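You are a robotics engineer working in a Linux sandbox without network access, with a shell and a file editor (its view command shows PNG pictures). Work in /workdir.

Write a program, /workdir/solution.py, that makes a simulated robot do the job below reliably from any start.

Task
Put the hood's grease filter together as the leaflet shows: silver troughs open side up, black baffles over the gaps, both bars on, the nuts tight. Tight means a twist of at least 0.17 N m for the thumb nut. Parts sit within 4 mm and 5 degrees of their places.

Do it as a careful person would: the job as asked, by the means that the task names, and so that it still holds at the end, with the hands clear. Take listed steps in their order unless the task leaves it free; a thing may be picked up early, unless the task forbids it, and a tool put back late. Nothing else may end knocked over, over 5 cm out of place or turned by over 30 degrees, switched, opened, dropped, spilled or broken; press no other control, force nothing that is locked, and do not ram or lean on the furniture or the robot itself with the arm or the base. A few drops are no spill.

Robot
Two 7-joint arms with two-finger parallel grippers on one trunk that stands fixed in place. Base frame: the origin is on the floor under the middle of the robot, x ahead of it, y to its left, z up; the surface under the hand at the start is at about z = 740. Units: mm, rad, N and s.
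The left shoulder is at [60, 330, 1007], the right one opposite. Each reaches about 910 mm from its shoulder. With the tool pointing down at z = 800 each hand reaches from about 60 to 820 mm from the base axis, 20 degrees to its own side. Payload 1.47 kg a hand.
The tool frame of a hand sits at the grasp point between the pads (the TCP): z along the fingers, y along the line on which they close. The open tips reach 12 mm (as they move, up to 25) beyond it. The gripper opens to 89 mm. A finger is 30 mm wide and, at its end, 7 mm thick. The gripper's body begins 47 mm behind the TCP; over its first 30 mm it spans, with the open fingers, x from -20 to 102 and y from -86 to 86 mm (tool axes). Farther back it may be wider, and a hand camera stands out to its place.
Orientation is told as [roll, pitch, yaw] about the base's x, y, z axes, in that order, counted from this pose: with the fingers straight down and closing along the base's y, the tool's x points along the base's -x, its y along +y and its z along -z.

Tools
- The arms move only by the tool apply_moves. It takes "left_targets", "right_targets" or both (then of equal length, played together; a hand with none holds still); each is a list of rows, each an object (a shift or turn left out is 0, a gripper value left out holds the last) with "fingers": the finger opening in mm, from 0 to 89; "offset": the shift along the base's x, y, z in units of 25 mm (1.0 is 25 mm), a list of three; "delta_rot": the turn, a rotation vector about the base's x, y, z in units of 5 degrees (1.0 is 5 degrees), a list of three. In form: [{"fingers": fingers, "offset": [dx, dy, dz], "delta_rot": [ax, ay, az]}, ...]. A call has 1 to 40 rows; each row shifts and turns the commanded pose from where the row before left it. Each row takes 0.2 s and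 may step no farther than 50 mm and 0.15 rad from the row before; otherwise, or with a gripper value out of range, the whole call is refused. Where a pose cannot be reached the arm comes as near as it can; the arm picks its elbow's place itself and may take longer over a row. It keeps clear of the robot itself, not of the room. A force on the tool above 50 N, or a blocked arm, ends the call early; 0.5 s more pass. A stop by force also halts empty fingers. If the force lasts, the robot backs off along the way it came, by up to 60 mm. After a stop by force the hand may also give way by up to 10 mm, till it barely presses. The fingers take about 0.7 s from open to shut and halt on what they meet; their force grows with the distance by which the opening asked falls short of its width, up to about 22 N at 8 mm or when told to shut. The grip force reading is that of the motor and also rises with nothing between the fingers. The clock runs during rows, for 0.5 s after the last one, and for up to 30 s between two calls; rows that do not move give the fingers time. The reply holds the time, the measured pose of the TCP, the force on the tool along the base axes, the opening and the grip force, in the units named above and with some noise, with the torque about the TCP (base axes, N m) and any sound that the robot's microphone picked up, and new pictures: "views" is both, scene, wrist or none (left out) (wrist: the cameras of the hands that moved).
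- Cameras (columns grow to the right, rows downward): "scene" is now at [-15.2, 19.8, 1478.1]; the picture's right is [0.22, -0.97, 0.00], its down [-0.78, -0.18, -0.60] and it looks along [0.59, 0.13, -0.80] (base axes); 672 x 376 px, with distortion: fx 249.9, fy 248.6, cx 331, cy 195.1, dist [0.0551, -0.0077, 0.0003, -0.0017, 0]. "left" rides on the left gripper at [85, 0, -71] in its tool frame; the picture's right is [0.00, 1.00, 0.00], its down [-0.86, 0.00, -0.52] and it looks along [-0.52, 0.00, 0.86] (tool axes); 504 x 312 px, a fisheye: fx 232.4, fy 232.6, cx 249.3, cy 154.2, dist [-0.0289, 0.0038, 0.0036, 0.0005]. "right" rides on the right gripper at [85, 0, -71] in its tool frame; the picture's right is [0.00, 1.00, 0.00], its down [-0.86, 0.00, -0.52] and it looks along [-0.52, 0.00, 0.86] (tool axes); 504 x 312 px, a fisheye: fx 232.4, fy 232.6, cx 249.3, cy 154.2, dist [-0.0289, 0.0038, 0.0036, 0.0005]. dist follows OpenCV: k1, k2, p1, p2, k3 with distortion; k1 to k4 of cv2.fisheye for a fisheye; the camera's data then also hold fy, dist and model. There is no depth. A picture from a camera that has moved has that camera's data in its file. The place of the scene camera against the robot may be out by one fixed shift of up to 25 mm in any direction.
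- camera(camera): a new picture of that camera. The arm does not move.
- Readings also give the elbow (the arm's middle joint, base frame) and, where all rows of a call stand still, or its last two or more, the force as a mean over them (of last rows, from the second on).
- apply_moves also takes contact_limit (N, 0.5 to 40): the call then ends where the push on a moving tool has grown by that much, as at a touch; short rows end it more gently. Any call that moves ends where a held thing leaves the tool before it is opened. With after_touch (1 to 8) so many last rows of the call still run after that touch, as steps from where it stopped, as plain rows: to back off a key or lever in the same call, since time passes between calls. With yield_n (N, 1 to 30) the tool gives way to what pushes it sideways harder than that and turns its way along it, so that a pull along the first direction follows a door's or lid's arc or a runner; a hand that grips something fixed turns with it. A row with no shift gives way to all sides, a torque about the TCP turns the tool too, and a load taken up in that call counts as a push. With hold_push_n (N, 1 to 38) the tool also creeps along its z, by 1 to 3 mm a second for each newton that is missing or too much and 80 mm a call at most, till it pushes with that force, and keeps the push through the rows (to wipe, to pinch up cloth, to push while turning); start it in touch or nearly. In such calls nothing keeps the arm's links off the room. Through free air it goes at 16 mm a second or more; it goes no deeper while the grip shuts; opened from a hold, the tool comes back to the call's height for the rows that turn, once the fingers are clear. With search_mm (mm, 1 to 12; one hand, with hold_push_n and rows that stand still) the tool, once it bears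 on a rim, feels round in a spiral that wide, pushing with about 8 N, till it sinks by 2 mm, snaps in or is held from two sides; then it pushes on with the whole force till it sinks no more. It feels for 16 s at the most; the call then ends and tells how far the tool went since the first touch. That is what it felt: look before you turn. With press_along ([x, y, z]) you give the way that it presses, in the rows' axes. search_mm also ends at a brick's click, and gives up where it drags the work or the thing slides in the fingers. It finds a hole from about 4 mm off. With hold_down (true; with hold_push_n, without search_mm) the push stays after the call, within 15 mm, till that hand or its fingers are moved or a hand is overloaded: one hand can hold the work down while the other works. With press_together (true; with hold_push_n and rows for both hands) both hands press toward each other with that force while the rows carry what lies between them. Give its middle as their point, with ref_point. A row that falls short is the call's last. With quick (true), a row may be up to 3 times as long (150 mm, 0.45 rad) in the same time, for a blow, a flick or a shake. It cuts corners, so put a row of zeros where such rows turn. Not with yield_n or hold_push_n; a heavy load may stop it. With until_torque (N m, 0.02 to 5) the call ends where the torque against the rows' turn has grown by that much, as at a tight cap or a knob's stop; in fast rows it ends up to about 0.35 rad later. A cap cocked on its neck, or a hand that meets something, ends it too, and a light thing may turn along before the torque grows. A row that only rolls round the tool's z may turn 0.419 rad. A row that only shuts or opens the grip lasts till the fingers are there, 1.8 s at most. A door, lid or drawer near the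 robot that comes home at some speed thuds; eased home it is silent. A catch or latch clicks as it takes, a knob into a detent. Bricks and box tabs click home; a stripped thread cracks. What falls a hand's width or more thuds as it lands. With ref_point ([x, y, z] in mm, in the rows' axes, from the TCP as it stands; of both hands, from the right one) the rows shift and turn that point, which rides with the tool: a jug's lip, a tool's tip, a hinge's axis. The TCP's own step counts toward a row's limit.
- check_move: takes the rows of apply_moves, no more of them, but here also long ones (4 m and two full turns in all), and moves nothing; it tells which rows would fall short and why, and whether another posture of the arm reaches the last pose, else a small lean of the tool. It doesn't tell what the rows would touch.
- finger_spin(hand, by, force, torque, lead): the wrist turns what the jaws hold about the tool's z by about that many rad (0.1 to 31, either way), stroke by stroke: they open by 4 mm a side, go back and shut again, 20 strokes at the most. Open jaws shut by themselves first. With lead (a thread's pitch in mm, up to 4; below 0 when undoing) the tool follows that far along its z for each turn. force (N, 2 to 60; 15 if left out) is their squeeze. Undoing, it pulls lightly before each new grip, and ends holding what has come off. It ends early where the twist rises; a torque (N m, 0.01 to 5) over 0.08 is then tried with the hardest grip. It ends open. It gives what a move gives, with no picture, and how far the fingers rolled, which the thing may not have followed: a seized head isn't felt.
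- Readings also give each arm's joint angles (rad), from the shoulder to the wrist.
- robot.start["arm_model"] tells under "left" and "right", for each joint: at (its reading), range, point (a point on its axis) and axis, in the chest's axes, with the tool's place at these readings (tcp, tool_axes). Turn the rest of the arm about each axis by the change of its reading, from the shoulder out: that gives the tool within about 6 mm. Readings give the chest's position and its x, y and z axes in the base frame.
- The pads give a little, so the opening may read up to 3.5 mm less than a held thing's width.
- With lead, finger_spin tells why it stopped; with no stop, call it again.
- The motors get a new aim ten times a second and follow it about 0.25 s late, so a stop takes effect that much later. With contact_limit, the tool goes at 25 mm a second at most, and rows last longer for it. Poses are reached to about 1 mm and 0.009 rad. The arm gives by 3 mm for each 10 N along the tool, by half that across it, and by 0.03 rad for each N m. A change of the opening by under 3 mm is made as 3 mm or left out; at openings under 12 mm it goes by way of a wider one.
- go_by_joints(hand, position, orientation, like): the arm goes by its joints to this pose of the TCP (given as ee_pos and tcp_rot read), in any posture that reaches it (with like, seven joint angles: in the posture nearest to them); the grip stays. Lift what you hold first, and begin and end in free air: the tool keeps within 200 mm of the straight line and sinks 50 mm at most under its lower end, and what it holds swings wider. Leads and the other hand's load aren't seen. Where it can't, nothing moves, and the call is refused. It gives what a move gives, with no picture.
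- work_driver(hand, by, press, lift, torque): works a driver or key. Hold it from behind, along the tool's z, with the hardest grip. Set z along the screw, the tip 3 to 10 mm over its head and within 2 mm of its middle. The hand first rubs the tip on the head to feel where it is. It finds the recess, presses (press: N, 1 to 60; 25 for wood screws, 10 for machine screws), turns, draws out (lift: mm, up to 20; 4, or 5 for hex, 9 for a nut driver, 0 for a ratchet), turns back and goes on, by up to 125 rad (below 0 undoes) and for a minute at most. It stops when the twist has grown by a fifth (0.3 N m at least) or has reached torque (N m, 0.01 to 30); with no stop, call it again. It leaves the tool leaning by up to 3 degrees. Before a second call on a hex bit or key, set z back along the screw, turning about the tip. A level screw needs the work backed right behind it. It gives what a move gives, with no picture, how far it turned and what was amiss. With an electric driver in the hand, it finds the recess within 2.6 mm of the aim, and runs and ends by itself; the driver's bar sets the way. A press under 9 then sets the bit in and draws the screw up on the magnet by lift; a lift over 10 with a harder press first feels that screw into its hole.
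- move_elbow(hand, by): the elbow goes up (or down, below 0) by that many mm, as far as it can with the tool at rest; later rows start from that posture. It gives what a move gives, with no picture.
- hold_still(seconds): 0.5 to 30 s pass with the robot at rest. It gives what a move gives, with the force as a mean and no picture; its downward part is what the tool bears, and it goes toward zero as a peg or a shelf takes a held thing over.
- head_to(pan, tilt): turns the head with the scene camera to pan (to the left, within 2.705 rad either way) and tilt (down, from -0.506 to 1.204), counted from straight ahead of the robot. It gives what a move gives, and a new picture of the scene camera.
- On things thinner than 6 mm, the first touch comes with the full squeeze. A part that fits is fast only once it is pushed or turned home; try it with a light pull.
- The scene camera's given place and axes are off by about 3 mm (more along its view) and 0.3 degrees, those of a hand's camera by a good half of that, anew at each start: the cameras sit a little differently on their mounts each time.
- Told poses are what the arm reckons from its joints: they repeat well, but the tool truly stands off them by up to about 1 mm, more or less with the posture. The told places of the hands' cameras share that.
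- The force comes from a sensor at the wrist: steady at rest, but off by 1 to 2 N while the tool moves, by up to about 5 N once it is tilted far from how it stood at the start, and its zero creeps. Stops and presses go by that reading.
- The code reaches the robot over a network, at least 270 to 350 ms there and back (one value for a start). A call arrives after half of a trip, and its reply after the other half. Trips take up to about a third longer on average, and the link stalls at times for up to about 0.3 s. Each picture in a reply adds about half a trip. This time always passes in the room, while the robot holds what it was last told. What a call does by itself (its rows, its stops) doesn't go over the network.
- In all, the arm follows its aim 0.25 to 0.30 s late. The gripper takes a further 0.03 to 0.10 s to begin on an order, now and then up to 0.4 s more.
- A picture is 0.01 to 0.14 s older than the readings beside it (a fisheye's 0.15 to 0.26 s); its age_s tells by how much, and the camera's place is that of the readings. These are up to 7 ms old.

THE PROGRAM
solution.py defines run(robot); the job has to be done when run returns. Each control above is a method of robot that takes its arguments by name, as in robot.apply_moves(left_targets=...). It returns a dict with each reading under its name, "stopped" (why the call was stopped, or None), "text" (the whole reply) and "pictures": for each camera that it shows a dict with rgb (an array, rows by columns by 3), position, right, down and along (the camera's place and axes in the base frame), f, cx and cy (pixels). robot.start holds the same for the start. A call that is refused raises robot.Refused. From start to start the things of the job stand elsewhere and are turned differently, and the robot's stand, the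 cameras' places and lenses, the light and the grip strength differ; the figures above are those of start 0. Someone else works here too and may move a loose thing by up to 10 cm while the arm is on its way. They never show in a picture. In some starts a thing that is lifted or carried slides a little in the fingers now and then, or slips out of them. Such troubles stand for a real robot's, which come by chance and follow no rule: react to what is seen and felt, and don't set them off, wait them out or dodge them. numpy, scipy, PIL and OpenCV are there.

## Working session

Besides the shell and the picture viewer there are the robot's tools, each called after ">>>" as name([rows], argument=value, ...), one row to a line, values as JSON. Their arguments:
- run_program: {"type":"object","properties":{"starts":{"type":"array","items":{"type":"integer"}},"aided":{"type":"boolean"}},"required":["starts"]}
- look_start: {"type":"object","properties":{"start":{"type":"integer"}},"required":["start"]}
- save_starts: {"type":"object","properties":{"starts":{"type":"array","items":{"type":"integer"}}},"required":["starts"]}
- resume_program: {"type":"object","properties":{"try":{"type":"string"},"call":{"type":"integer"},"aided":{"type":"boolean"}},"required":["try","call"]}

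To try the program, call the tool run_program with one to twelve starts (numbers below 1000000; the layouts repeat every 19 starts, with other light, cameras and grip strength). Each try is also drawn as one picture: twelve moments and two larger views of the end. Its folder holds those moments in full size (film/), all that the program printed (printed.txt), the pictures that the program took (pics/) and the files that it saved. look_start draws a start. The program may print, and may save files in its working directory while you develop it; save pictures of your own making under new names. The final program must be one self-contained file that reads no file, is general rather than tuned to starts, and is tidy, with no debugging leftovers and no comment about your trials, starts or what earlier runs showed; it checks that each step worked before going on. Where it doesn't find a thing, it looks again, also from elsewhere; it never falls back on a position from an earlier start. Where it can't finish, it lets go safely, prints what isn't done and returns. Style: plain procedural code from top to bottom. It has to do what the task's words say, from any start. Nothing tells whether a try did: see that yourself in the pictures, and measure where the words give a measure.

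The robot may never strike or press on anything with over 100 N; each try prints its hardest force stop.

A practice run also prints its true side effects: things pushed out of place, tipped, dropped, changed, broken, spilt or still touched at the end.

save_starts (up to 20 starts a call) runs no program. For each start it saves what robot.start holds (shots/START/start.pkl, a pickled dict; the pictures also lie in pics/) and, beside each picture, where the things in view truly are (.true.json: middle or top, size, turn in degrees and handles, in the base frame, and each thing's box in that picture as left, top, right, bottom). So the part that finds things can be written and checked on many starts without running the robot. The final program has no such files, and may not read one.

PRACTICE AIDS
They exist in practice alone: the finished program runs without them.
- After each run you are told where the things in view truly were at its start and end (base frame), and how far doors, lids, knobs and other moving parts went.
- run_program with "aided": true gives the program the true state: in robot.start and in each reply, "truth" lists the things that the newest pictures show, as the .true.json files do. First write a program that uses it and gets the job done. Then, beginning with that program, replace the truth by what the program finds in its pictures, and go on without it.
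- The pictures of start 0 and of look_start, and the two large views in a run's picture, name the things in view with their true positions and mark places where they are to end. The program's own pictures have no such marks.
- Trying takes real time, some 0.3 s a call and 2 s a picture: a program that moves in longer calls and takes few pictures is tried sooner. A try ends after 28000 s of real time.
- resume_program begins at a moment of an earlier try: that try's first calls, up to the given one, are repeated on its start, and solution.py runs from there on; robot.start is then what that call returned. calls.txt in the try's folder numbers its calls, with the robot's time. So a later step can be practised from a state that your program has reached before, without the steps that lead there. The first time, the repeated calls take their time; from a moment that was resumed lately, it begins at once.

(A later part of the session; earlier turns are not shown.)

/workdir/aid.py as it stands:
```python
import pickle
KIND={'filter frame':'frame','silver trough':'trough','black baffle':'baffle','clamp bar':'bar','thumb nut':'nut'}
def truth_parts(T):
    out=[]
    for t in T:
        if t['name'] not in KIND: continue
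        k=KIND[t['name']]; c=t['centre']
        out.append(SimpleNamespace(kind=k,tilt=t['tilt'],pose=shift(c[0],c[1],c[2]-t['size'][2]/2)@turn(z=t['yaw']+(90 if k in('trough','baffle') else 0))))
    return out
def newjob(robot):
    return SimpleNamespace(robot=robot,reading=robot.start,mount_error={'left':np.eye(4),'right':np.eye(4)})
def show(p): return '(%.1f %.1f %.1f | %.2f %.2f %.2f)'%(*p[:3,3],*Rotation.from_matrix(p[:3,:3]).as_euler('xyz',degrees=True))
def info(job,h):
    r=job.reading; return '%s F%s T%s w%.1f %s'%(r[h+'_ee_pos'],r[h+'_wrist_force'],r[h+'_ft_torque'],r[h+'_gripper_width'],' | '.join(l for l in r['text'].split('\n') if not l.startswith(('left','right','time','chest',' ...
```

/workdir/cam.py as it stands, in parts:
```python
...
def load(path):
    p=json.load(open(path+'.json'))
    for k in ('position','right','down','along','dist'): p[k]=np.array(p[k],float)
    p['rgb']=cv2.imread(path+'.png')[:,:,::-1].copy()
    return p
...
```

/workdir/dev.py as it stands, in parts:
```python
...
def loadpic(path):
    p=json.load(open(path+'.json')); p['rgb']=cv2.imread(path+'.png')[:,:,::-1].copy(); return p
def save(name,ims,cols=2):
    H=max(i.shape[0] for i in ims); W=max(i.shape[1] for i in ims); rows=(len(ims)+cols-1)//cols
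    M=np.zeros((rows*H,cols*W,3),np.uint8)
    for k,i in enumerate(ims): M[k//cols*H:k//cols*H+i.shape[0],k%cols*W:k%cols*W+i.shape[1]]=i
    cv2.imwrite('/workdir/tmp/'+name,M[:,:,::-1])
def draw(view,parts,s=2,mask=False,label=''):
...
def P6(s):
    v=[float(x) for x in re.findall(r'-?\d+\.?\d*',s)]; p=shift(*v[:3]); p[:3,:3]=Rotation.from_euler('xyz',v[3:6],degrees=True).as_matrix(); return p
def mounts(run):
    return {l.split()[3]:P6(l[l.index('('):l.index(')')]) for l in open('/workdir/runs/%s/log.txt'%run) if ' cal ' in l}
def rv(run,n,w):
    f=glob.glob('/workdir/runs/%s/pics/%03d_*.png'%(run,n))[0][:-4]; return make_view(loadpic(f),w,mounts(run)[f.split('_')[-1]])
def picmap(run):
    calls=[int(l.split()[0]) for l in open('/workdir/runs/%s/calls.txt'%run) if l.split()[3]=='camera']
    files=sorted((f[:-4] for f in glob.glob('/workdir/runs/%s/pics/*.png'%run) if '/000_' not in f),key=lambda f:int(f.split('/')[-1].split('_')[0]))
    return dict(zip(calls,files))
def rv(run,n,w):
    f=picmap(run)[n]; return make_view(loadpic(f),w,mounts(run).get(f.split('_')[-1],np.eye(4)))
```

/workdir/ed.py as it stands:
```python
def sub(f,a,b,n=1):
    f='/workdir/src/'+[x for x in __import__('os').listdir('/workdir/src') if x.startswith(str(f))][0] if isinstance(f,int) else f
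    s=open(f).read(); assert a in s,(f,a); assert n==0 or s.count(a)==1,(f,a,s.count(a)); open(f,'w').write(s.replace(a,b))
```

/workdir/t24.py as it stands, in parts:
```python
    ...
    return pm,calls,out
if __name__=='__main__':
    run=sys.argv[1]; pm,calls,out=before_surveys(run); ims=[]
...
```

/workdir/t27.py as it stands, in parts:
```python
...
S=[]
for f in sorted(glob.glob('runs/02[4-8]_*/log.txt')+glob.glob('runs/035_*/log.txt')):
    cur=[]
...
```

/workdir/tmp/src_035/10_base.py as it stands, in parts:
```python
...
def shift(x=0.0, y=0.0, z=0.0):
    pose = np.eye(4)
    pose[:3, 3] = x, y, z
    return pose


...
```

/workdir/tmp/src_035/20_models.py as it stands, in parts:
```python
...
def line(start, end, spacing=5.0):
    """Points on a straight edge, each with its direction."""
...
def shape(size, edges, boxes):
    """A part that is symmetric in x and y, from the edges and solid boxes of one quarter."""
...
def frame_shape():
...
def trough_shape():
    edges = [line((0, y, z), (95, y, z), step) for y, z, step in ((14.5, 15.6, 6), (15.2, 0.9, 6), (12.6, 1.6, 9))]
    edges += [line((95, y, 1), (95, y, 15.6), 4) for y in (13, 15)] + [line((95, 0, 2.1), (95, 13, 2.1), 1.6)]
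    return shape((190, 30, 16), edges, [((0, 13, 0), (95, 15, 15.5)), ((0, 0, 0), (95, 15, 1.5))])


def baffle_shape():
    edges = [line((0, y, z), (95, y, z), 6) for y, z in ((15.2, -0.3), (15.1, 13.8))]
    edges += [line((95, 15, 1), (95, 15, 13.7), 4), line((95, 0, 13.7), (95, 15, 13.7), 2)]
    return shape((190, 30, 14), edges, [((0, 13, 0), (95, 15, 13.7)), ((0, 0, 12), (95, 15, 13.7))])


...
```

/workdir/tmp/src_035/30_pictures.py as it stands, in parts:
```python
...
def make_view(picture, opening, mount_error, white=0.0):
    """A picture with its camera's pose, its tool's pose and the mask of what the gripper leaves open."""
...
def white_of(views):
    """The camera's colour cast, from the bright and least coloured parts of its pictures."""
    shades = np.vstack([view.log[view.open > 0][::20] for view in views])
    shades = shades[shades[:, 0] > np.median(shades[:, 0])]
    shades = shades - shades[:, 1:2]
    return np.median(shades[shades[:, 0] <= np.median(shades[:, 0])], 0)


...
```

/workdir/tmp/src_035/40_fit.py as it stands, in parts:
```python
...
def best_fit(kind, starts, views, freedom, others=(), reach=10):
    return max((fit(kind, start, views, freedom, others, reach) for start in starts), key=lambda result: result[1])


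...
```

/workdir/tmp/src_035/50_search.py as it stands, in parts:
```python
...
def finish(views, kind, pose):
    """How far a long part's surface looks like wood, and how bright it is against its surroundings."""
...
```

View /workdir/tmp/a.png

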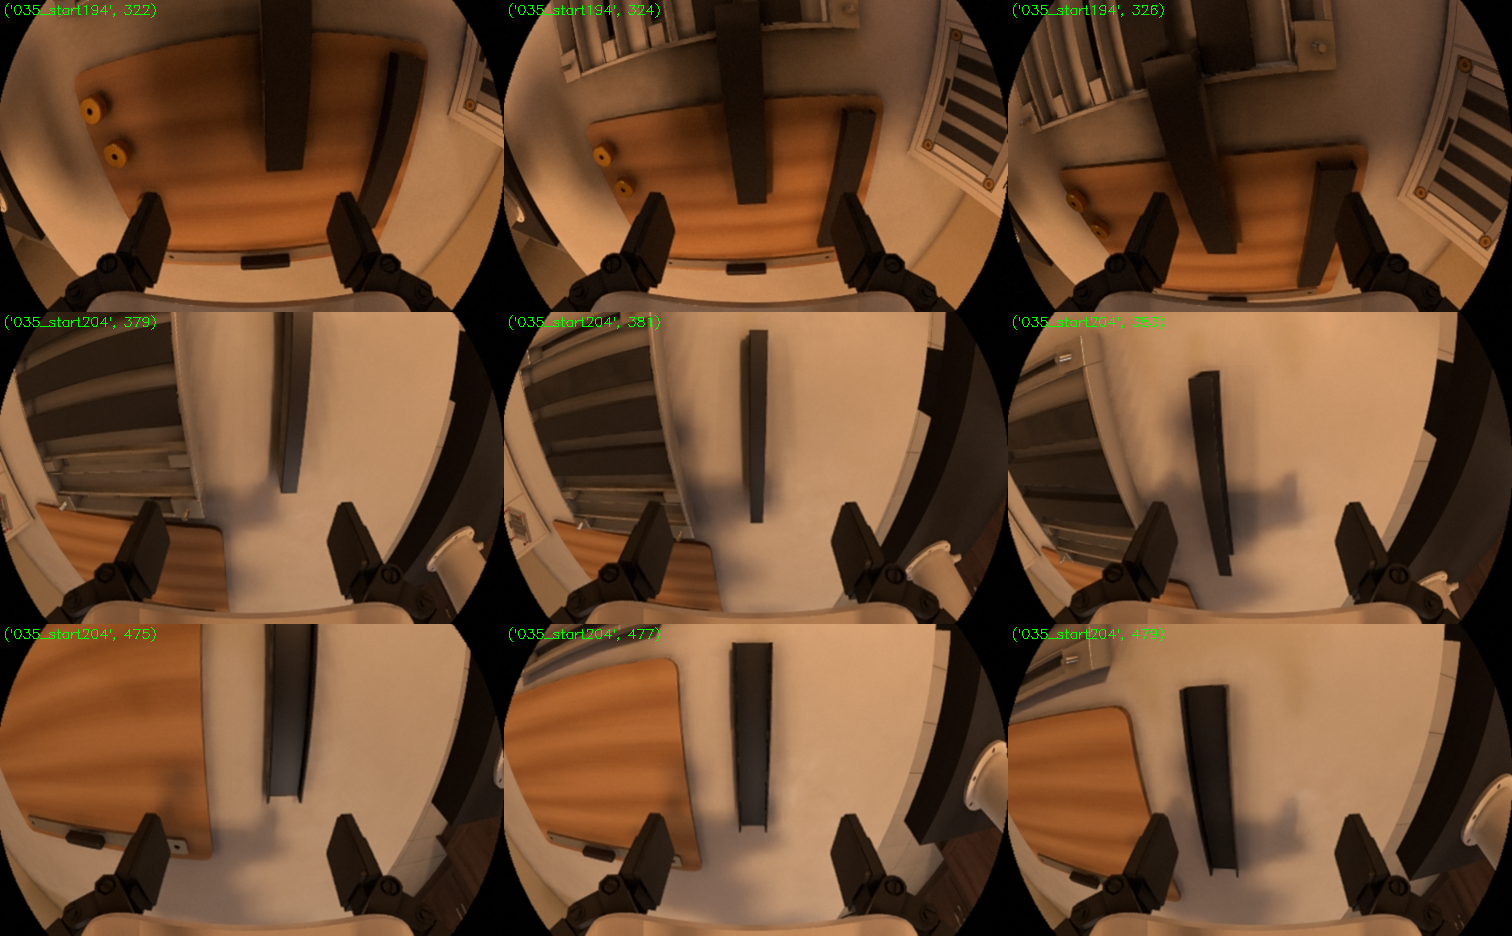

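```bash
cd /workdir && cat > t28.py <<'E'
exec(open('dev.py').read())
ims=[]
run='035_start194'
for k in (322,324,326):
    v=rv(run,k,89); v.rgb=(255*(v.rgb/255.)**0.5).astype(np.uint8)
    im=draw(v,[('baffle',P6('(615.4 -137.3 738.9 | -2.08 5.83 95.29)'))],3); ims.append(im[:,400:950])
save('a.png',ims,3)
E
python3 t28.py; grep "examine" runs/035_start194/log.txt | tail -22 | cut -c1-120
```

```text
 355   636 examine left baffle (621.5 37.8 747.7 | 2.42 -2.09 99.92) 0.86 
 384   692 examine right baffle (433.4 11.5 752.4 | -21.95 -0.52 99.35) 0.00 
 415   757 examine right baffle (614.1 -135.6 756.1 | 0.53 -5.26 95.70) 0.83 
 444   814 examine left baffle (573.8 29.4 747.3 | -2.27 -2.71 99.54) 0.77 
 473   873 examine right baffle (434.6 11.7 753.2 | -24.71 0.21 99.54) 0.59 
 504   936 examine right baffle (724.2 -217.1 747.7 | -0.51 -0.15 93.96) 0.83 
 529   972 examine right baffle (614.6 -135.4 756.5 | 0.11 -5.17 95.67) 0.82 
 558  1029 examine left baffle (528.0 21.7 749.8 | -2.25 -0.85 100.08) 0.86 
 587  1088 examine right baffle (430.0 49.6 766.9 | 8.36 1.23 100.64) 0.00 
 616  1146 examine left baffle (527.1 21.2 750.9 | 2.91 -0.10 99.89) 0.82 
 645  1205 examine right baffle (527.3 23.8 750.1 | 0.58 -0.03 99.72) 0.86 
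 674  1266 examine left baffle (434.2 1.5 751.6 | -7.64 0.30 99.82) 0.54 
 705  1336 examine left baffle (621.6 38.2 748.4 | 1.22 -1.56 99.92) 0.84 
 734  1399 examine right baffle (527.4 23.0 748.6 | 1.21 1.00 99.67) 0.87 
 763  1459 examine left baffle (437.6 -2.6 765.5 | 6.28 0.03 99.50) 0.00 
 792  1521 examine right baffle (615.3 -135.2 750.7 | -1.50 -1.61 95.26) 0.72 
 821  1580 examine left baffle (527.2 21.3 749.9 | 3.00 -0.97 100.08) 0.84 
 850  1643 examine right baffle (574.8 32.1 748.2 | 0.08 -1.88 99.51) 0.00 
 879  1701 examine left baffle (621.4 36.7 749.7 | 3.38 -1.37 99.90) 0.83 
 908  1758 examine right baffle (527.1 23.6 750.1 | 1.56 -0.21 99.72) 0.85 
 937  1816 examine left baffle (434.6 0.9 751.6 | -8.51 0.24 99.77) 0.00 
 966  1876 examine right baffle (616.4 -135.1 747.4 | -0.33 0.86 94.12) 0.65 
```

View /workdir/tmp/a.png

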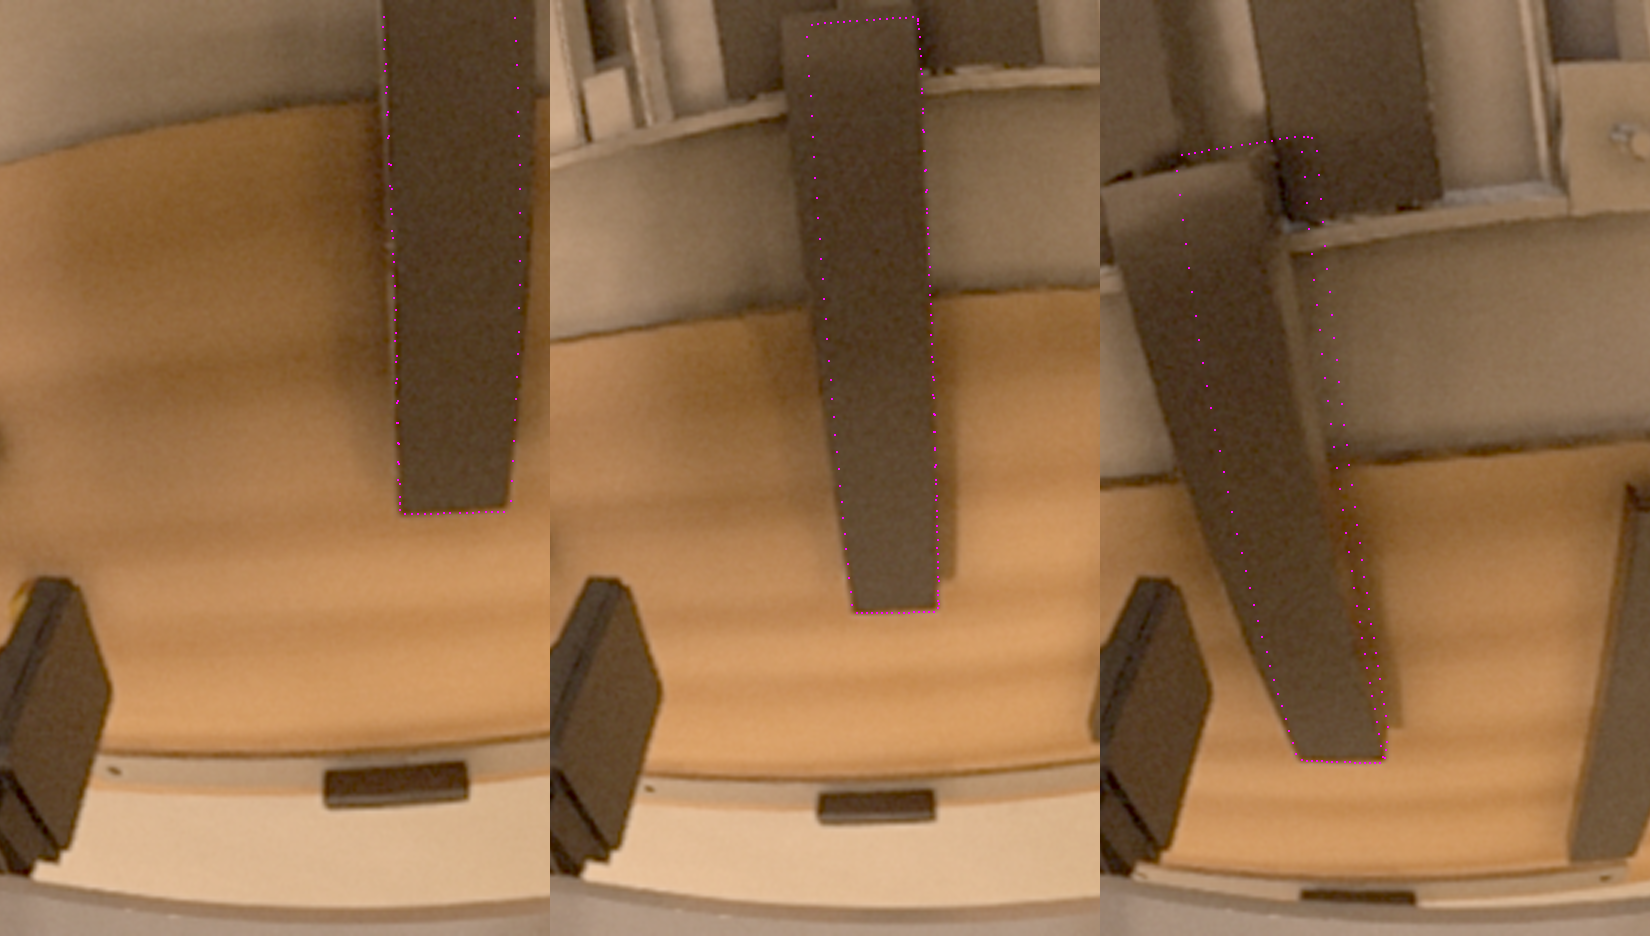

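```bash
cd /workdir && python3 - <<'E'
from ed import sub
sub(20,'''def bar_shape():''','''def sidelong_shape():
    """A trough or baffle that stands on one of its walls."""
    edges = [line((0, 7.2, z), (95, 7.2, z), 6) for z in (0, 30)]
    edges += [line((95, 7.2, 1), (95, 7.2, 30), 6), line((95, 0, 30), (95, 7.2, 30), 1.2)]
    return shape((190, 14.4, 30), edges, [((0, 0, 0), (95, 7.2, 30))])


def bar_shape():''')
sub(20,'''SHAPES = {"frame": frame_shape(), "trough": trough_shape(), "baffle": baffle_shape(),
''','''SHAPES = {"frame": frame_shape(), "trough": trough_shape(), "baffle": baffle_shape(), "sidelong": sidelong_shape(),
''')
E
cat > t29.py <<'E'
# dataset of close looks at troughs and baffles: best score of each form
exec(open('dev.py').read())
from multiprocessing import Pool
import time
def items():
    out=[]
    for f in sorted(glob.glob('runs/02[4-8]_*/log.txt')+glob.glob('runs/035_*/log.txt')):
        run=f.split('/')[1]; L=open(f).read().split('\n')
        if not mounts(run) or len(mounts(run))<2: continue
        for i,l in enumerate(L):
            w=l.split()
            if len(w)>5 and w[2]=='examine' and w[4] in('trough','baffle'):
                out.append((run,int(w[0]),w[4],P6(l[l.index('('):l.index(')')]),float(l[l.index(')')+1:].split()[0]),'SETBACK' in L[i+1]))
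    return out
def views_at(run,n):
    pm=picmap(run); M=mounts(run); fs=[pm[k] for k in sorted(pm) if k<=n][-3:]
    V=[make_view(loadpic(f),89,M[f.split('_')[-1]]) for f in fs]
    h=fs[0].split('_')[-1]; own=[make_view(loadpic(pm[k]),89,np.eye(4)) for k in sorted(pm)[:10] if pm[k].endswith(h)]
    c=white_of(own)
    for v in V: v.log-=c
    return V
def work(it):
    run,n,kind,pose,score,bad=it; V=views_at(run,n); r={}
    for form in ('trough','baffle','sidelong'):
        starts=[pose@shift(y=y,z=z) for z in (-12,-6,0,6,12) for y in ((0,) if form!='sidelong' else (-7,0,7))]
        p,s=best_fit(form,starts,V,(4,2,2,4,1,1)); r[form]=(p,s)
    return it,r,finish(V,kind,pose)
if __name__=='__main__':
    I=items(); print(len(I)); t=time.time()
    R=Pool(os.cpu_count()).map(work,I); print(time.time()-t,os.cpu_count()); pickle.dump(R,open('tmp/forms.pkl','wb'))
E
OMP_NUM_THREADS=1 timeout 560 python3 t29.py
```

```text
487
154.16333770751953 2
```

```bash
cd /workdir && cat > t30.py <<'E'
exec(open('dev.py').read())
R=pickle.load(open('tmp/forms.pkl','rb'))
def flipped(it): return it[0]=='035_start204' and it[1]>380
for kind in ('trough','baffle'):
    other='baffle' if kind=='trough' else 'trough'
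    G=[(it,r,f) for it,r,f in R if it[2]==kind and not it[5] and not flipped(it)]
    print(kind,len(G),'own',np.percentile([r[kind][1] for it,r,f in G],[0,2,10,50,90]).round(2))
    for o in (other,'sidelong'):
        print('  margin',o,np.percentile([r[kind][1]-r[o][1] for it,r,f in G],[0,1,2,5,10,50,90]).round(2),' dz',np.percentile([(r[o][0]-r[kind][0])[2,3] for it,r,f in G],[2,10,50,90,98]).round(1))
    print('  bright',np.percentile([f[1] for it,r,f in G],[0,1,5,50,95,99,100]).round(2))
    for it,r,f in G:
        if r[kind][1]-max(r[other][1],r['sidelong'][1])<0.03: print('   ',it[0],it[1],show(it[3]),{k:(round(v[1],2),round(v[0][2,3])) for k,v in r.items()},round(f[1],2))
print()
for it,r,f in [x for x in R if flipped(x[0])][:12]: print('   ',it[0],it[1],show(it[3]),{k:(round(v[1],2),round(v[0][2,3])) for k,v in r.items()},round(f[1],2))
E
python3 t30.py
```

```text
trough 237 own [0.63 0.68 0.71 0.78 0.82]
  margin baffle [-0.08 -0.05 -0.04 -0.03 -0.01  0.04  0.07]  dz [-13.1 -12.1  -7.5   2.7   5.1]
  margin sidelong [0.12 0.15 0.17 0.19 0.2  0.27 0.32]  dz [-15.1 -13.5  -3.    8.6  15.3]
  bright [-0.61 -0.53 -0.49 -0.17  0.04  0.11  0.69]
    024_start0 63 (543.9 353.1 748.4 | 2.51 -0.53 91.16) {'trough': (0.76, 748), 'baffle': (0.73, 736), 'sidelong': (0.51, 749)} -0.2
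    024_start0 152 (723.3 357.4 748.4 | 3.80 -0.48 91.10) {'trough': (0.72, 748), 'baffle': (0.7, 747), 'sidelong': (0.53, 744)} -0.25
    024_start0 178 (784.5 358.9 747.1 | -1.23 -1.00 91.31) {'trough': (0.74, 747), 'baffle': (0.79, 738), 'sidelong': (0.54, 756)} -0.32
    024_start0 198 (453.9 361.3 740.4 | 2.64 -0.60 90.39) {'trough': (0.69, 740), 'baffle': (0.71, 730), 'sidelong': (0.46, 745)} -0.32
    024_start0 240 (452.6 359.9 740.4 | 3.12 -0.30 90.15) {'trough': (0.69, 740), 'baffle': (0.69, 732), 'sidelong': (0.44, 730)} -0.34
    024_start12 44 (493.2 320.4 749.0 | 1.32 0.47 88.74) {'trough': (0.79, 749), 'baffle': (0.77, 740), 'sidelong': (0.54, 738)} -0.03
    024_start12 69 (552.9 319.1 747.5 | 2.21 -0.29 88.85) {'trough': (0.8, 747), 'baffle': (0.77, 738), 'sidelong': (0.53, 755)} -0.17
    024_start12 148 (405.8 169.3 739.9 | 2.77 -0.44 90.21) {'trough': (0.74, 740), 'baffle': (0.78, 733), 'sidelong': (0.48, 729)} -0.19
    024_start14 61 (535.2 317.0 748.0 | 0.67 -0.26 88.16) {'trough': (0.81, 748), 'baffle': (0.78, 739), 'sidelong': (0.49, 748)} -0.11
    024_start14 135 (715.2 311.2 747.5 | -0.04 -0.33 88.21) {'trough': (0.8, 748), 'baffle': (0.78, 747), 'sidelong': (0.5, 743)} -0.19
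    024_start15 63 (461.3 299.4 746.3 | -7.46 -4.14 58.52) {'trough': (0.79, 746), 'baffle': (0.8, 734), 'sidelong': (0.5, 751)} -0.44
    024_start15 82 (384.5 30.8 739.2 | 3.86 -0.38 90.61) {'trough': (0.77, 739), 'baffle': (0.77, 730), 'sidelong': (0.45, 727)} -0.51
    024_start16 64 (415.9 173.3 739.1 | 1.64 -0.23 90.24) {'trough': (0.75, 739), 'baffle': (0.77, 731), 'sidelong': (0.46, 729)} -0.12
    024_start18 44 (491.8 303.1 748.0 | 1.18 -0.46 92.49) {'trough': (0.82, 748), 'baffle': (0.79, 739), 'sidelong': (0.51, 755)} -0.03
    024_start18 136 (730.7 313.2 748.6 | 3.96 0.23 92.43) {'trough': (0.8, 747), 'baffle': (0.78, 740), 'sidelong': (0.53, 757)} -0.17
    024_start3 133 (784.5 364.7 747.4 | 0.86 -0.80 89.90) {'trough': (0.73, 747), 'baffle': (0.73, 739), 'sidelong': (0.5, 754)} -0.46
    024_start3 152 (428.3 55.1 740.3 | 2.80 -0.14 90.24) {'trough': (0.73, 740), 'baffle': (0.73, 727), 'sidelong': (0.46, 727)} -0.53
    024_start3 199 (428.2 54.2 740.3 | 3.06 -0.22 90.18) {'trough': (0.73, 740), 'baffle': (0.71, 727), 'sidelong': (0.47, 727)} -0.54
    024_start3 251 (598.7 -13.4 746.2 | -3.28 -0.32 6.29) {'trough': (0.8, 746), 'baffle': (0.8, 748), 'sidelong': (0.62, 735)} 0.69
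    024_start6 44 (488.3 309.2 747.6 | 0.67 -0.21 92.74) {'trough': (0.79, 748), 'baffle': (0.76, 736), 'sidelong': (0.5, 741)} -0.41
    024_start7 218 (597.2 64.7 744.7 | 1.53 -0.59 95.45) {'trough': (0.79, 745), 'baffle': (0.79, 746), 'sidelong': (0.58, 736)} 0.02
    024_start9 134 (405.8 -40.1 740.6 | 0.69 -0.15 90.24) {'trough': (0.74, 741), 'baffle': (0.74, 743), 'sidelong': (0.52, 728)} 0.08
    024_start9 160 (709.1 226.6 747.9 | 0.48 -0.42 94.31) {'trough': (0.79, 748), 'baffle': (0.76, 753), 'sidelong': (0.53, 733)} -0.2
    024_start9 182 (406.4 -39.7 740.1 | 0.91 0.04 89.89) {'trough': (0.72, 739), 'baffle': (0.71, 732), 'sidelong': (0.48, 728)} 0.08
    025_start39 81 (365.0 3.7 740.9 | 3.05 -0.14 90.28) {'trough': (0.73, 741), 'baffle': (0.75, 733), 'sidelong': (0.5, 745)} -0.29
    025_start39 107 (563.4 264.3 750.0 | 4.63 0.43 89.56) {'trough': (0.77, 750), 'baffle': (0.75, 751), 'sidelong': (0.58, 753)} -0.17
    025_start39 155 (684.7 264.1 747.7 | -0.35 -0.66 89.84) {'trough': (0.74, 748), 'baffle': (0.75, 749), 'sidelong': (0.53, 749)} -0.22
    025_start39 181 (743.8 264.6 748.9 | 3.60 0.14 89.78) {'trough': (0.77, 748), 'baffle': (0.78, 752), 'sidelong': (0.55, 749)} -0.27
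    025_start39 215 (686.4 288.0 748.6 | -0.35 -0.17 90.19) {'trough': (0.76, 748), 'baffle': (0.79, 747), 'sidelong': (0.54, 735)} -0.28
    025_start40 131 (706.2 277.8 747.2 | 1.02 -0.46 89.44) {'trough': (0.79, 747), 'baffle': (0.78, 746), 'sidelong': (0.56, 748)} -0.14
    025_start40 156 (766.3 276.7 747.8 | 1.26 -0.26 89.25) {'trough': (0.81, 748), 'baffle': (0.79, 745), 'sidelong': (0.56, 751)} -0.18
    025_start41 86 (664.2 364.0 748.6 | 1.98 -0.13 89.98) {'trough': (0.77, 749), 'baffle': (0.76, 740), 'sidelong': (0.55, 756)} -0.09
    025_start41 131 (784.5 364.1 747.8 | -0.59 -0.28 90.00) {'trough': (0.81, 748), 'baffle': (0.81, 740), 'sidelong': (0.58, 749)} -0.2
    025_start41 151 (427.5 56.8 740.4 | 3.54 -0.37 90.07) {'trough': (0.77, 739), 'baffle': (0.75, 728), 'sidelong': (0.48, 727)} -0.15
    025_start41 173 (850.3 441.5 747.7 | 1.71 -0.38 104.69) {'trough': (0.73, 748), 'baffle': (0.72, 737), 'sidelong': (0.54, 733)} -0.21
    025_start41 192 (427.2 56.4 740.4 | 3.19 -0.35 90.52) {'trough': (0.78, 740), 'baffle': (0.78, 728), 'sidelong': (0.49, 727)} -0.15
    025_start42 185 (417.8 247.2 739.6 | 1.95 -0.60 90.51) {'trough': (0.72, 740), 'baffle': (0.69, 733), 'sidelong': (0.45, 727)} -0.28
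    025_start43 90 (606.6 369.7 747.9 | 1.14 -0.22 86.79) {'trough': (0.79, 748), 'baffle': (0.78, 748), 'sidelong': (0.55, 762)} -0.16
    025_start43 113 (666.5 366.0 747.5 | 0.22 -0.26 86.75) {'trough': (0.8, 748), 'baffle': (0.78, 747), 'sidelong': (0.53, 751)} -0.19
    025_start43 139 (742.6 373.5 748.0 | 2.01 -0.14 80.42) {'trough': (0.79, 748), 'baffle': (0.77, 747), 'sidelong': (0.53, 734)} -0.24
    025_start45 176 (676.6 327.3 748.3 | 1.66 -0.07 93.10) {'trough': (0.81, 749), 'baffle': (0.79, 754), 'sidelong': (0.56, 750)} -0.1
    025_start46 64 (381.6 120.8 739.8 | 3.37 -0.36 90.30) {'trough': (0.73, 740), 'baffle': (0.73, 731), 'sidelong': (0.44, 727)} -0.29
    025_start46 139 (684.1 316.8 747.6 | 3.80 -0.44 90.14) {'trough': (0.74, 748), 'baffle': (0.73, 747), 'sidelong': (0.52, 743)} -0.18
    025_start46 177 (685.5 316.4 747.5 | 0.28 -0.49 89.83) {'trough': (0.76, 748), 'baffle': (0.74, 747), 'sidelong': (0.5, 743)} -0.15
    025_start46 200 (765.2 267.3 747.2 | 0.86 -0.90 85.98) {'trough': (0.7, 747), 'baffle': (0.68, 743), 'sidelong': (0.48, 753)} -0.24
    025_start46 218 (417.7 300.0 739.5 | -3.02 0.24 -89.75) {'trough': (0.72, 739), 'baffle': (0.71, 730), 'sidelong': (0.42, 729)} -0.21
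    025_start47 44 (470.0 207.2 748.4 | 3.12 -0.27 94.56) {'trough': (0.78, 748), 'baffle': (0.75, 748), 'sidelong': (0.48, 741)} -0.02
    025_start47 67 (530.6 211.9 747.7 | 1.21 -0.22 94.64) {'trough': (0.77, 748), 'baffle': (0.75, 747), 'sidelong': (0.48, 737)} -0.06
    025_start47 116 (648.9 220.8 748.6 | 3.95 0.38 94.45) {'trough': (0.76, 747), 'baffle': (0.77, 747), 'sidelong': (0.57, 745)} -0.11
    025_start47 137 (426.5 -41.6 739.7 | -0.00 0.09 89.81) {'trough': (0.68, 740), 'baffle': (0.72, 739), 'sidelong': (0.45, 727)} 0.06
    025_start47 160 (709.5 226.1 747.3 | 2.21 -0.50 94.62) {'trough': (0.78, 747), 'baffle': (0.77, 746), 'sidelong': (0.52, 743)} -0.18
    025_start47 182 (424.0 -40.6 742.4 | 1.96 -0.62 90.33) {'trough': (0.7, 742), 'baffle': (0.71, 738), 'sidelong': (0.46, 729)} 0.04
    025_start49 156 (746.2 316.1 748.3 | 2.82 -0.04 90.02) {'trough': (0.77, 748), 'baffle': (0.74, 747), 'sidelong': (0.51, 746)} -0.16
    025_start51 61 (485.5 274.7 748.7 | 3.82 -0.44 88.80) {'trough': (0.75, 749), 'baffle': (0.76, 740), 'sidelong': (0.48, 759)} 0.03
    025_start51 86 (547.6 273.1 751.6 | -13.40 0.68 88.44) {'trough': (0.74, 753), 'baffle': (0.74, 742), 'sidelong': (0.55, 743)} 0.02
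    025_start51 106 (399.2 249.7 739.4 | 3.04 -1.09 90.23) {'trough': (0.69, 740), 'baffle': (0.74, 731), 'sidelong': (0.42, 725)} -0.11
    025_start51 145 (398.6 248.8 739.3 | 3.62 -0.79 89.87) {'trough': (0.71, 740), 'baffle': (0.74, 731), 'sidelong': (0.43, 727)} -0.08
    025_start51 185 (396.2 245.9 739.4 | 3.93 -0.86 91.02) {'trough': (0.71, 738), 'baffle': (0.71, 731), 'sidelong': (0.43, 729)} -0.1
    025_start51 209 (605.1 272.1 748.4 | 3.80 -0.15 88.50) {'trough': (0.74, 749), 'baffle': (0.73, 747), 'sidelong': (0.51, 745)} -0.03
    025_start52 159 (775.2 311.4 749.2 | -4.47 0.33 88.25) {'trough': (0.74, 752), 'baffle': (0.79, 738), 'sidelong': (0.48, 752)} -0.45
    025_start57 158 (441.6 87.9 739.8 | 2.87 -0.49 89.67) {'trough': (0.75, 740), 'baffle': (0.77, 732), 'sidelong': (0.48, 726)} -0.11
    025_start57 203 (443.3 88.3 740.2 | -2.71 0.27 -90.01) {'trough': (0.76, 740), 'baffle': (0.76, 731), 'sidelong': (0.47, 728)} -0.13
    035_start190 61 (543.5 354.7 747.7 | 2.12 -0.32 91.07) {'trough': (0.79, 748), 'baffle': (0.77, 735), 'sidelong': (0.49, 759)} -0.02
    035_start190 214 (435.8 88.2 741.0 | -3.76 0.01 -89.67) {'trough': (0.69, 741), 'baffle': (0.77, 733), 'sidelong': (0.49, 724)} -0.13
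    035_start193 114 (724.9 365.0 750.9 | -8.59 0.79 90.16) {'trough': (0.73, 751), 'baffle': (0.72, 746), 'sidelong': (0.5, 749)} -0.16
    035_start193 133 (466.9 351.7 739.6 | 3.24 -0.07 90.11) {'trough': (0.68, 740), 'baffle': (0.74, 731), 'sidelong': (0.45, 731)} -0.24
    035_start193 159 (784.9 365.9 747.9 | -0.26 -0.13 90.22) {'trough': (0.78, 748), 'baffle': (0.77, 740), 'sidelong': (0.53, 750)} -0.25
    035_start193 177 (467.7 350.3 739.0 | 2.97 -0.42 90.21) {'trough': (0.71, 739), 'baffle': (0.75, 730), 'sidelong': (0.46, 738)} -0.24
    035_start193 202 (850.7 443.3 747.2 | 1.71 -0.73 104.82) {'trough': (0.7, 747), 'baffle': (0.7, 736), 'sidelong': (0.53, 735)} -0.28
    035_start193 222 (466.0 350.3 740.2 | 3.17 0.08 90.68) {'trough': (0.7, 740), 'baffle': (0.73, 732), 'sidelong': (0.46, 729)} -0.23
    035_start194 63 (501.5 320.2 747.7 | 2.16 -0.37 89.46) {'trough': (0.79, 748), 'baffle': (0.76, 735), 'sidelong': (0.49, 758)} -0.03
    035_start194 138 (741.9 317.6 749.0 | 1.50 0.34 89.69) {'trough': (0.76, 747), 'baffle': (0.74, 747), 'sidelong': (0.5, 750)} -0.15
    035_start198 64 (381.2 118.7 739.9 | 1.62 -0.17 90.29) {'trough': (0.77, 740), 'baffle': (0.79, 731), 'sidelong': (0.47, 731)} -0.07
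    035_start198 203 (382.4 116.6 739.4 | 2.47 -0.23 90.05) {'trough': (0.79, 739), 'baffle': (0.77, 731), 'sidelong': (0.46, 728)} -0.09
    035_start199 169 (649.8 220.5 749.3 | 1.08 0.54 94.67) {'trough': (0.79, 748), 'baffle': (0.78, 754), 'sidelong': (0.62, 745)} 0.03
    035_start199 191 (427.2 -65.5 742.0 | 1.72 -0.54 90.19) {'trough': (0.69, 742), 'baffle': (0.7, 743), 'sidelong': (0.47, 729)} -0.02
    035_start199 239 (427.4 -64.5 741.5 | 2.74 -0.47 89.80) {'trough': (0.67, 742), 'baffle': (0.67, 735), 'sidelong': (0.45, 729)} -0.04
    035_start199 280 (446.0 -71.9 742.0 | 2.20 -0.54 80.47) {'trough': (0.69, 742), 'baffle': (0.67, 743), 'sidelong': (0.44, 733)} 0.05
    035_start199 320 (447.0 -71.2 743.1 | -0.61 -2.05 80.57) {'trough': (0.66, 741), 'baffle': (0.66, 743), 'sidelong': (0.45, 732)} 0.05
    035_start199 340 (387.2 59.8 739.1 | 3.09 1.00 90.16) {'trough': (0.63, 737), 'baffle': (0.62, 734), 'sidelong': (0.43, 726)} -0.11
    035_start201 63 (505.9 314.8 747.9 | 0.37 0.37 90.20) {'trough': (0.75, 748), 'baffle': (0.75, 735), 'sidelong': (0.54, 734)} -0.41
    035_start201 88 (565.8 314.9 747.3 | 1.08 0.08 90.08) {'trough': (0.76, 747), 'baffle': (0.77, 736), 'sidelong': (0.56, 744)} -0.41
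    035_start201 136 (686.1 314.5 747.8 | 0.65 -0.01 89.93) {'trough': (0.74, 749), 'baffle': (0.75, 749), 'sidelong': (0.54, 734)} -0.41
    035_start201 163 (744.7 314.2 749.3 | 1.17 0.94 89.84) {'trough': (0.74, 749), 'baffle': (0.74, 752), 'sidelong': (0.56, 749)} -0.43
    035_start203 145 (525.0 294.0 748.5 | 0.93 -0.12 81.96) {'trough': (0.79, 749), 'baffle': (0.82, 740), 'sidelong': (0.51, 737)} -0.27
    035_start203 193 (725.1 269.5 747.7 | 0.01 -0.22 88.61) {'trough': (0.79, 748), 'baffle': (0.78, 748), 'sidelong': (0.5, 748)} -0.27
    035_start207 189 (735.9 416.1 747.3 | 2.86 -0.25 90.21) {'trough': (0.72, 747), 'baffle': (0.7, 737), 'sidelong': (0.48, 738)} -0.4
    035_start207 232 (446.5 175.0 739.9 | 2.63 -0.18 90.54) {'trough': (0.72, 740), 'baffle': (0.7, 729), 'sidelong': (0.47, 744)} -0.51
    035_start209 136 (784.6 358.1 747.4 | 1.00 -0.54 91.33) {'trough': (0.73, 747), 'baffle': (0.75, 736), 'sidelong': (0.54, 756)} -0.44
    035_start209 200 (439.9 78.8 740.0 | -2.52 0.32 -89.73) {'trough': (0.69, 740), 'baffle': (0.69, 732), 'sidelong': (0.42, 723)} -0.49
    035_start212 153 (474.4 350.2 739.1 | 2.28 -0.44 90.07) {'trough': (0.79, 738), 'baffle': (0.78, 731), 'sidelong': (0.45, 726)} -0.18
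    035_start212 176 (852.0 444.3 747.0 | 1.57 -0.55 104.50) {'trough': (0.78, 747), 'baffle': (0.77, 736), 'sidelong': (0.57, 734)} -0.23
    035_start212 196 (433.3 51.3 740.3 | 2.25 0.01 90.36) {'trough': (0.8, 740), 'baffle': (0.8, 728), 'sidelong': (0.45, 746)} -0.19
baffle 180 own [0.66 0.75 0.79 0.83 0.87]
  margin trough [0.12 0.14 0.15 0.17 0.18 0.23 0.28]  dz [-1.4 -0.6  0.5 11.6 13.4]
  margin sidelong [0.08 0.14 0.15 0.16 0.17 0.24 0.31]  dz [-16.6 -16.1 -15.2 -14.1 -12.5]
  bright [-1.29 -1.28 -1.22 -0.98 -0.85 -0.8  -0.77]

    035_start204 383 (439.8 51.2 753.9 | 4.72 -0.73 89.71) {'trough': (0.41, 754), 'baffle': (0.58, 754), 'sidelong': (0.83, 740)} -0.98
    035_start204 421 (457.4 49.5 731.8 | 0.65 1.81 89.62) {'trough': (0.77, 741), 'baffle': (0.71, 725), 'sidelong': (0.55, 715)} -1.13
    035_start204 439 (437.8 301.9 735.8 | -8.69 4.89 89.39) {'trough': (0.71, 740), 'baffle': (0.71, 735), 'sidelong': (0.55, 720)} -1.17
    035_start204 459 (437.7 299.5 731.6 | 1.32 1.79 89.66) {'trough': (0.79, 740), 'baffle': (0.78, 731), 'sidelong': (0.58, 724)} -1.12
    035_start204 479 (437.2 301.0 731.4 | 1.20 1.71 89.94) {'trough': (0.78, 740), 'baffle': (0.75, 732), 'sidelong': (0.56, 715)} -1.12
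    035_start204 499 (436.7 302.3 734.9 | -6.65 4.37 89.20) {'trough': (0.73, 741), 'baffle': (0.76, 734), 'sidelong': (0.54, 721)} -1.14
    035_start204 517 (438.4 299.8 731.7 | -0.96 1.77 89.97) {'trough': (0.79, 740), 'baffle': (0.72, 732), 'sidelong': (0.57, 725)} -1.15
    035_start204 536 (437.3 301.3 731.4 | 0.45 1.78 90.13) {'trough': (0.8, 740), 'baffle': (0.77, 731), 'sidelong': (0.56, 724)} -1.16
    035_start204 555 (437.5 301.1 731.5 | 0.26 1.77 90.11) {'trough': (0.78, 740), 'baffle': (0.73, 732), 'sidelong': (0.56, 715)} -1.14
    035_start204 575 (437.8 301.5 732.1 | 0.11 1.97 90.14) {'trough': (0.77, 741), 'baffle': (0.74, 726), 'sidelong': (0.54, 725)} -1.18
    035_start204 595 (437.6 301.1 731.7 | 0.36 1.68 89.97) {'trough': (0.77, 740), 'baffle': (0.73, 733), 'sidelong': (0.55, 724)} -1.15
    035_start204 615 (437.5 300.8 732.2 | 0.38 1.96 90.02) {'trough': (0.77, 742), 'baffle': (0.74, 733), 'sidelong': (0.55, 716)} -1.15
```

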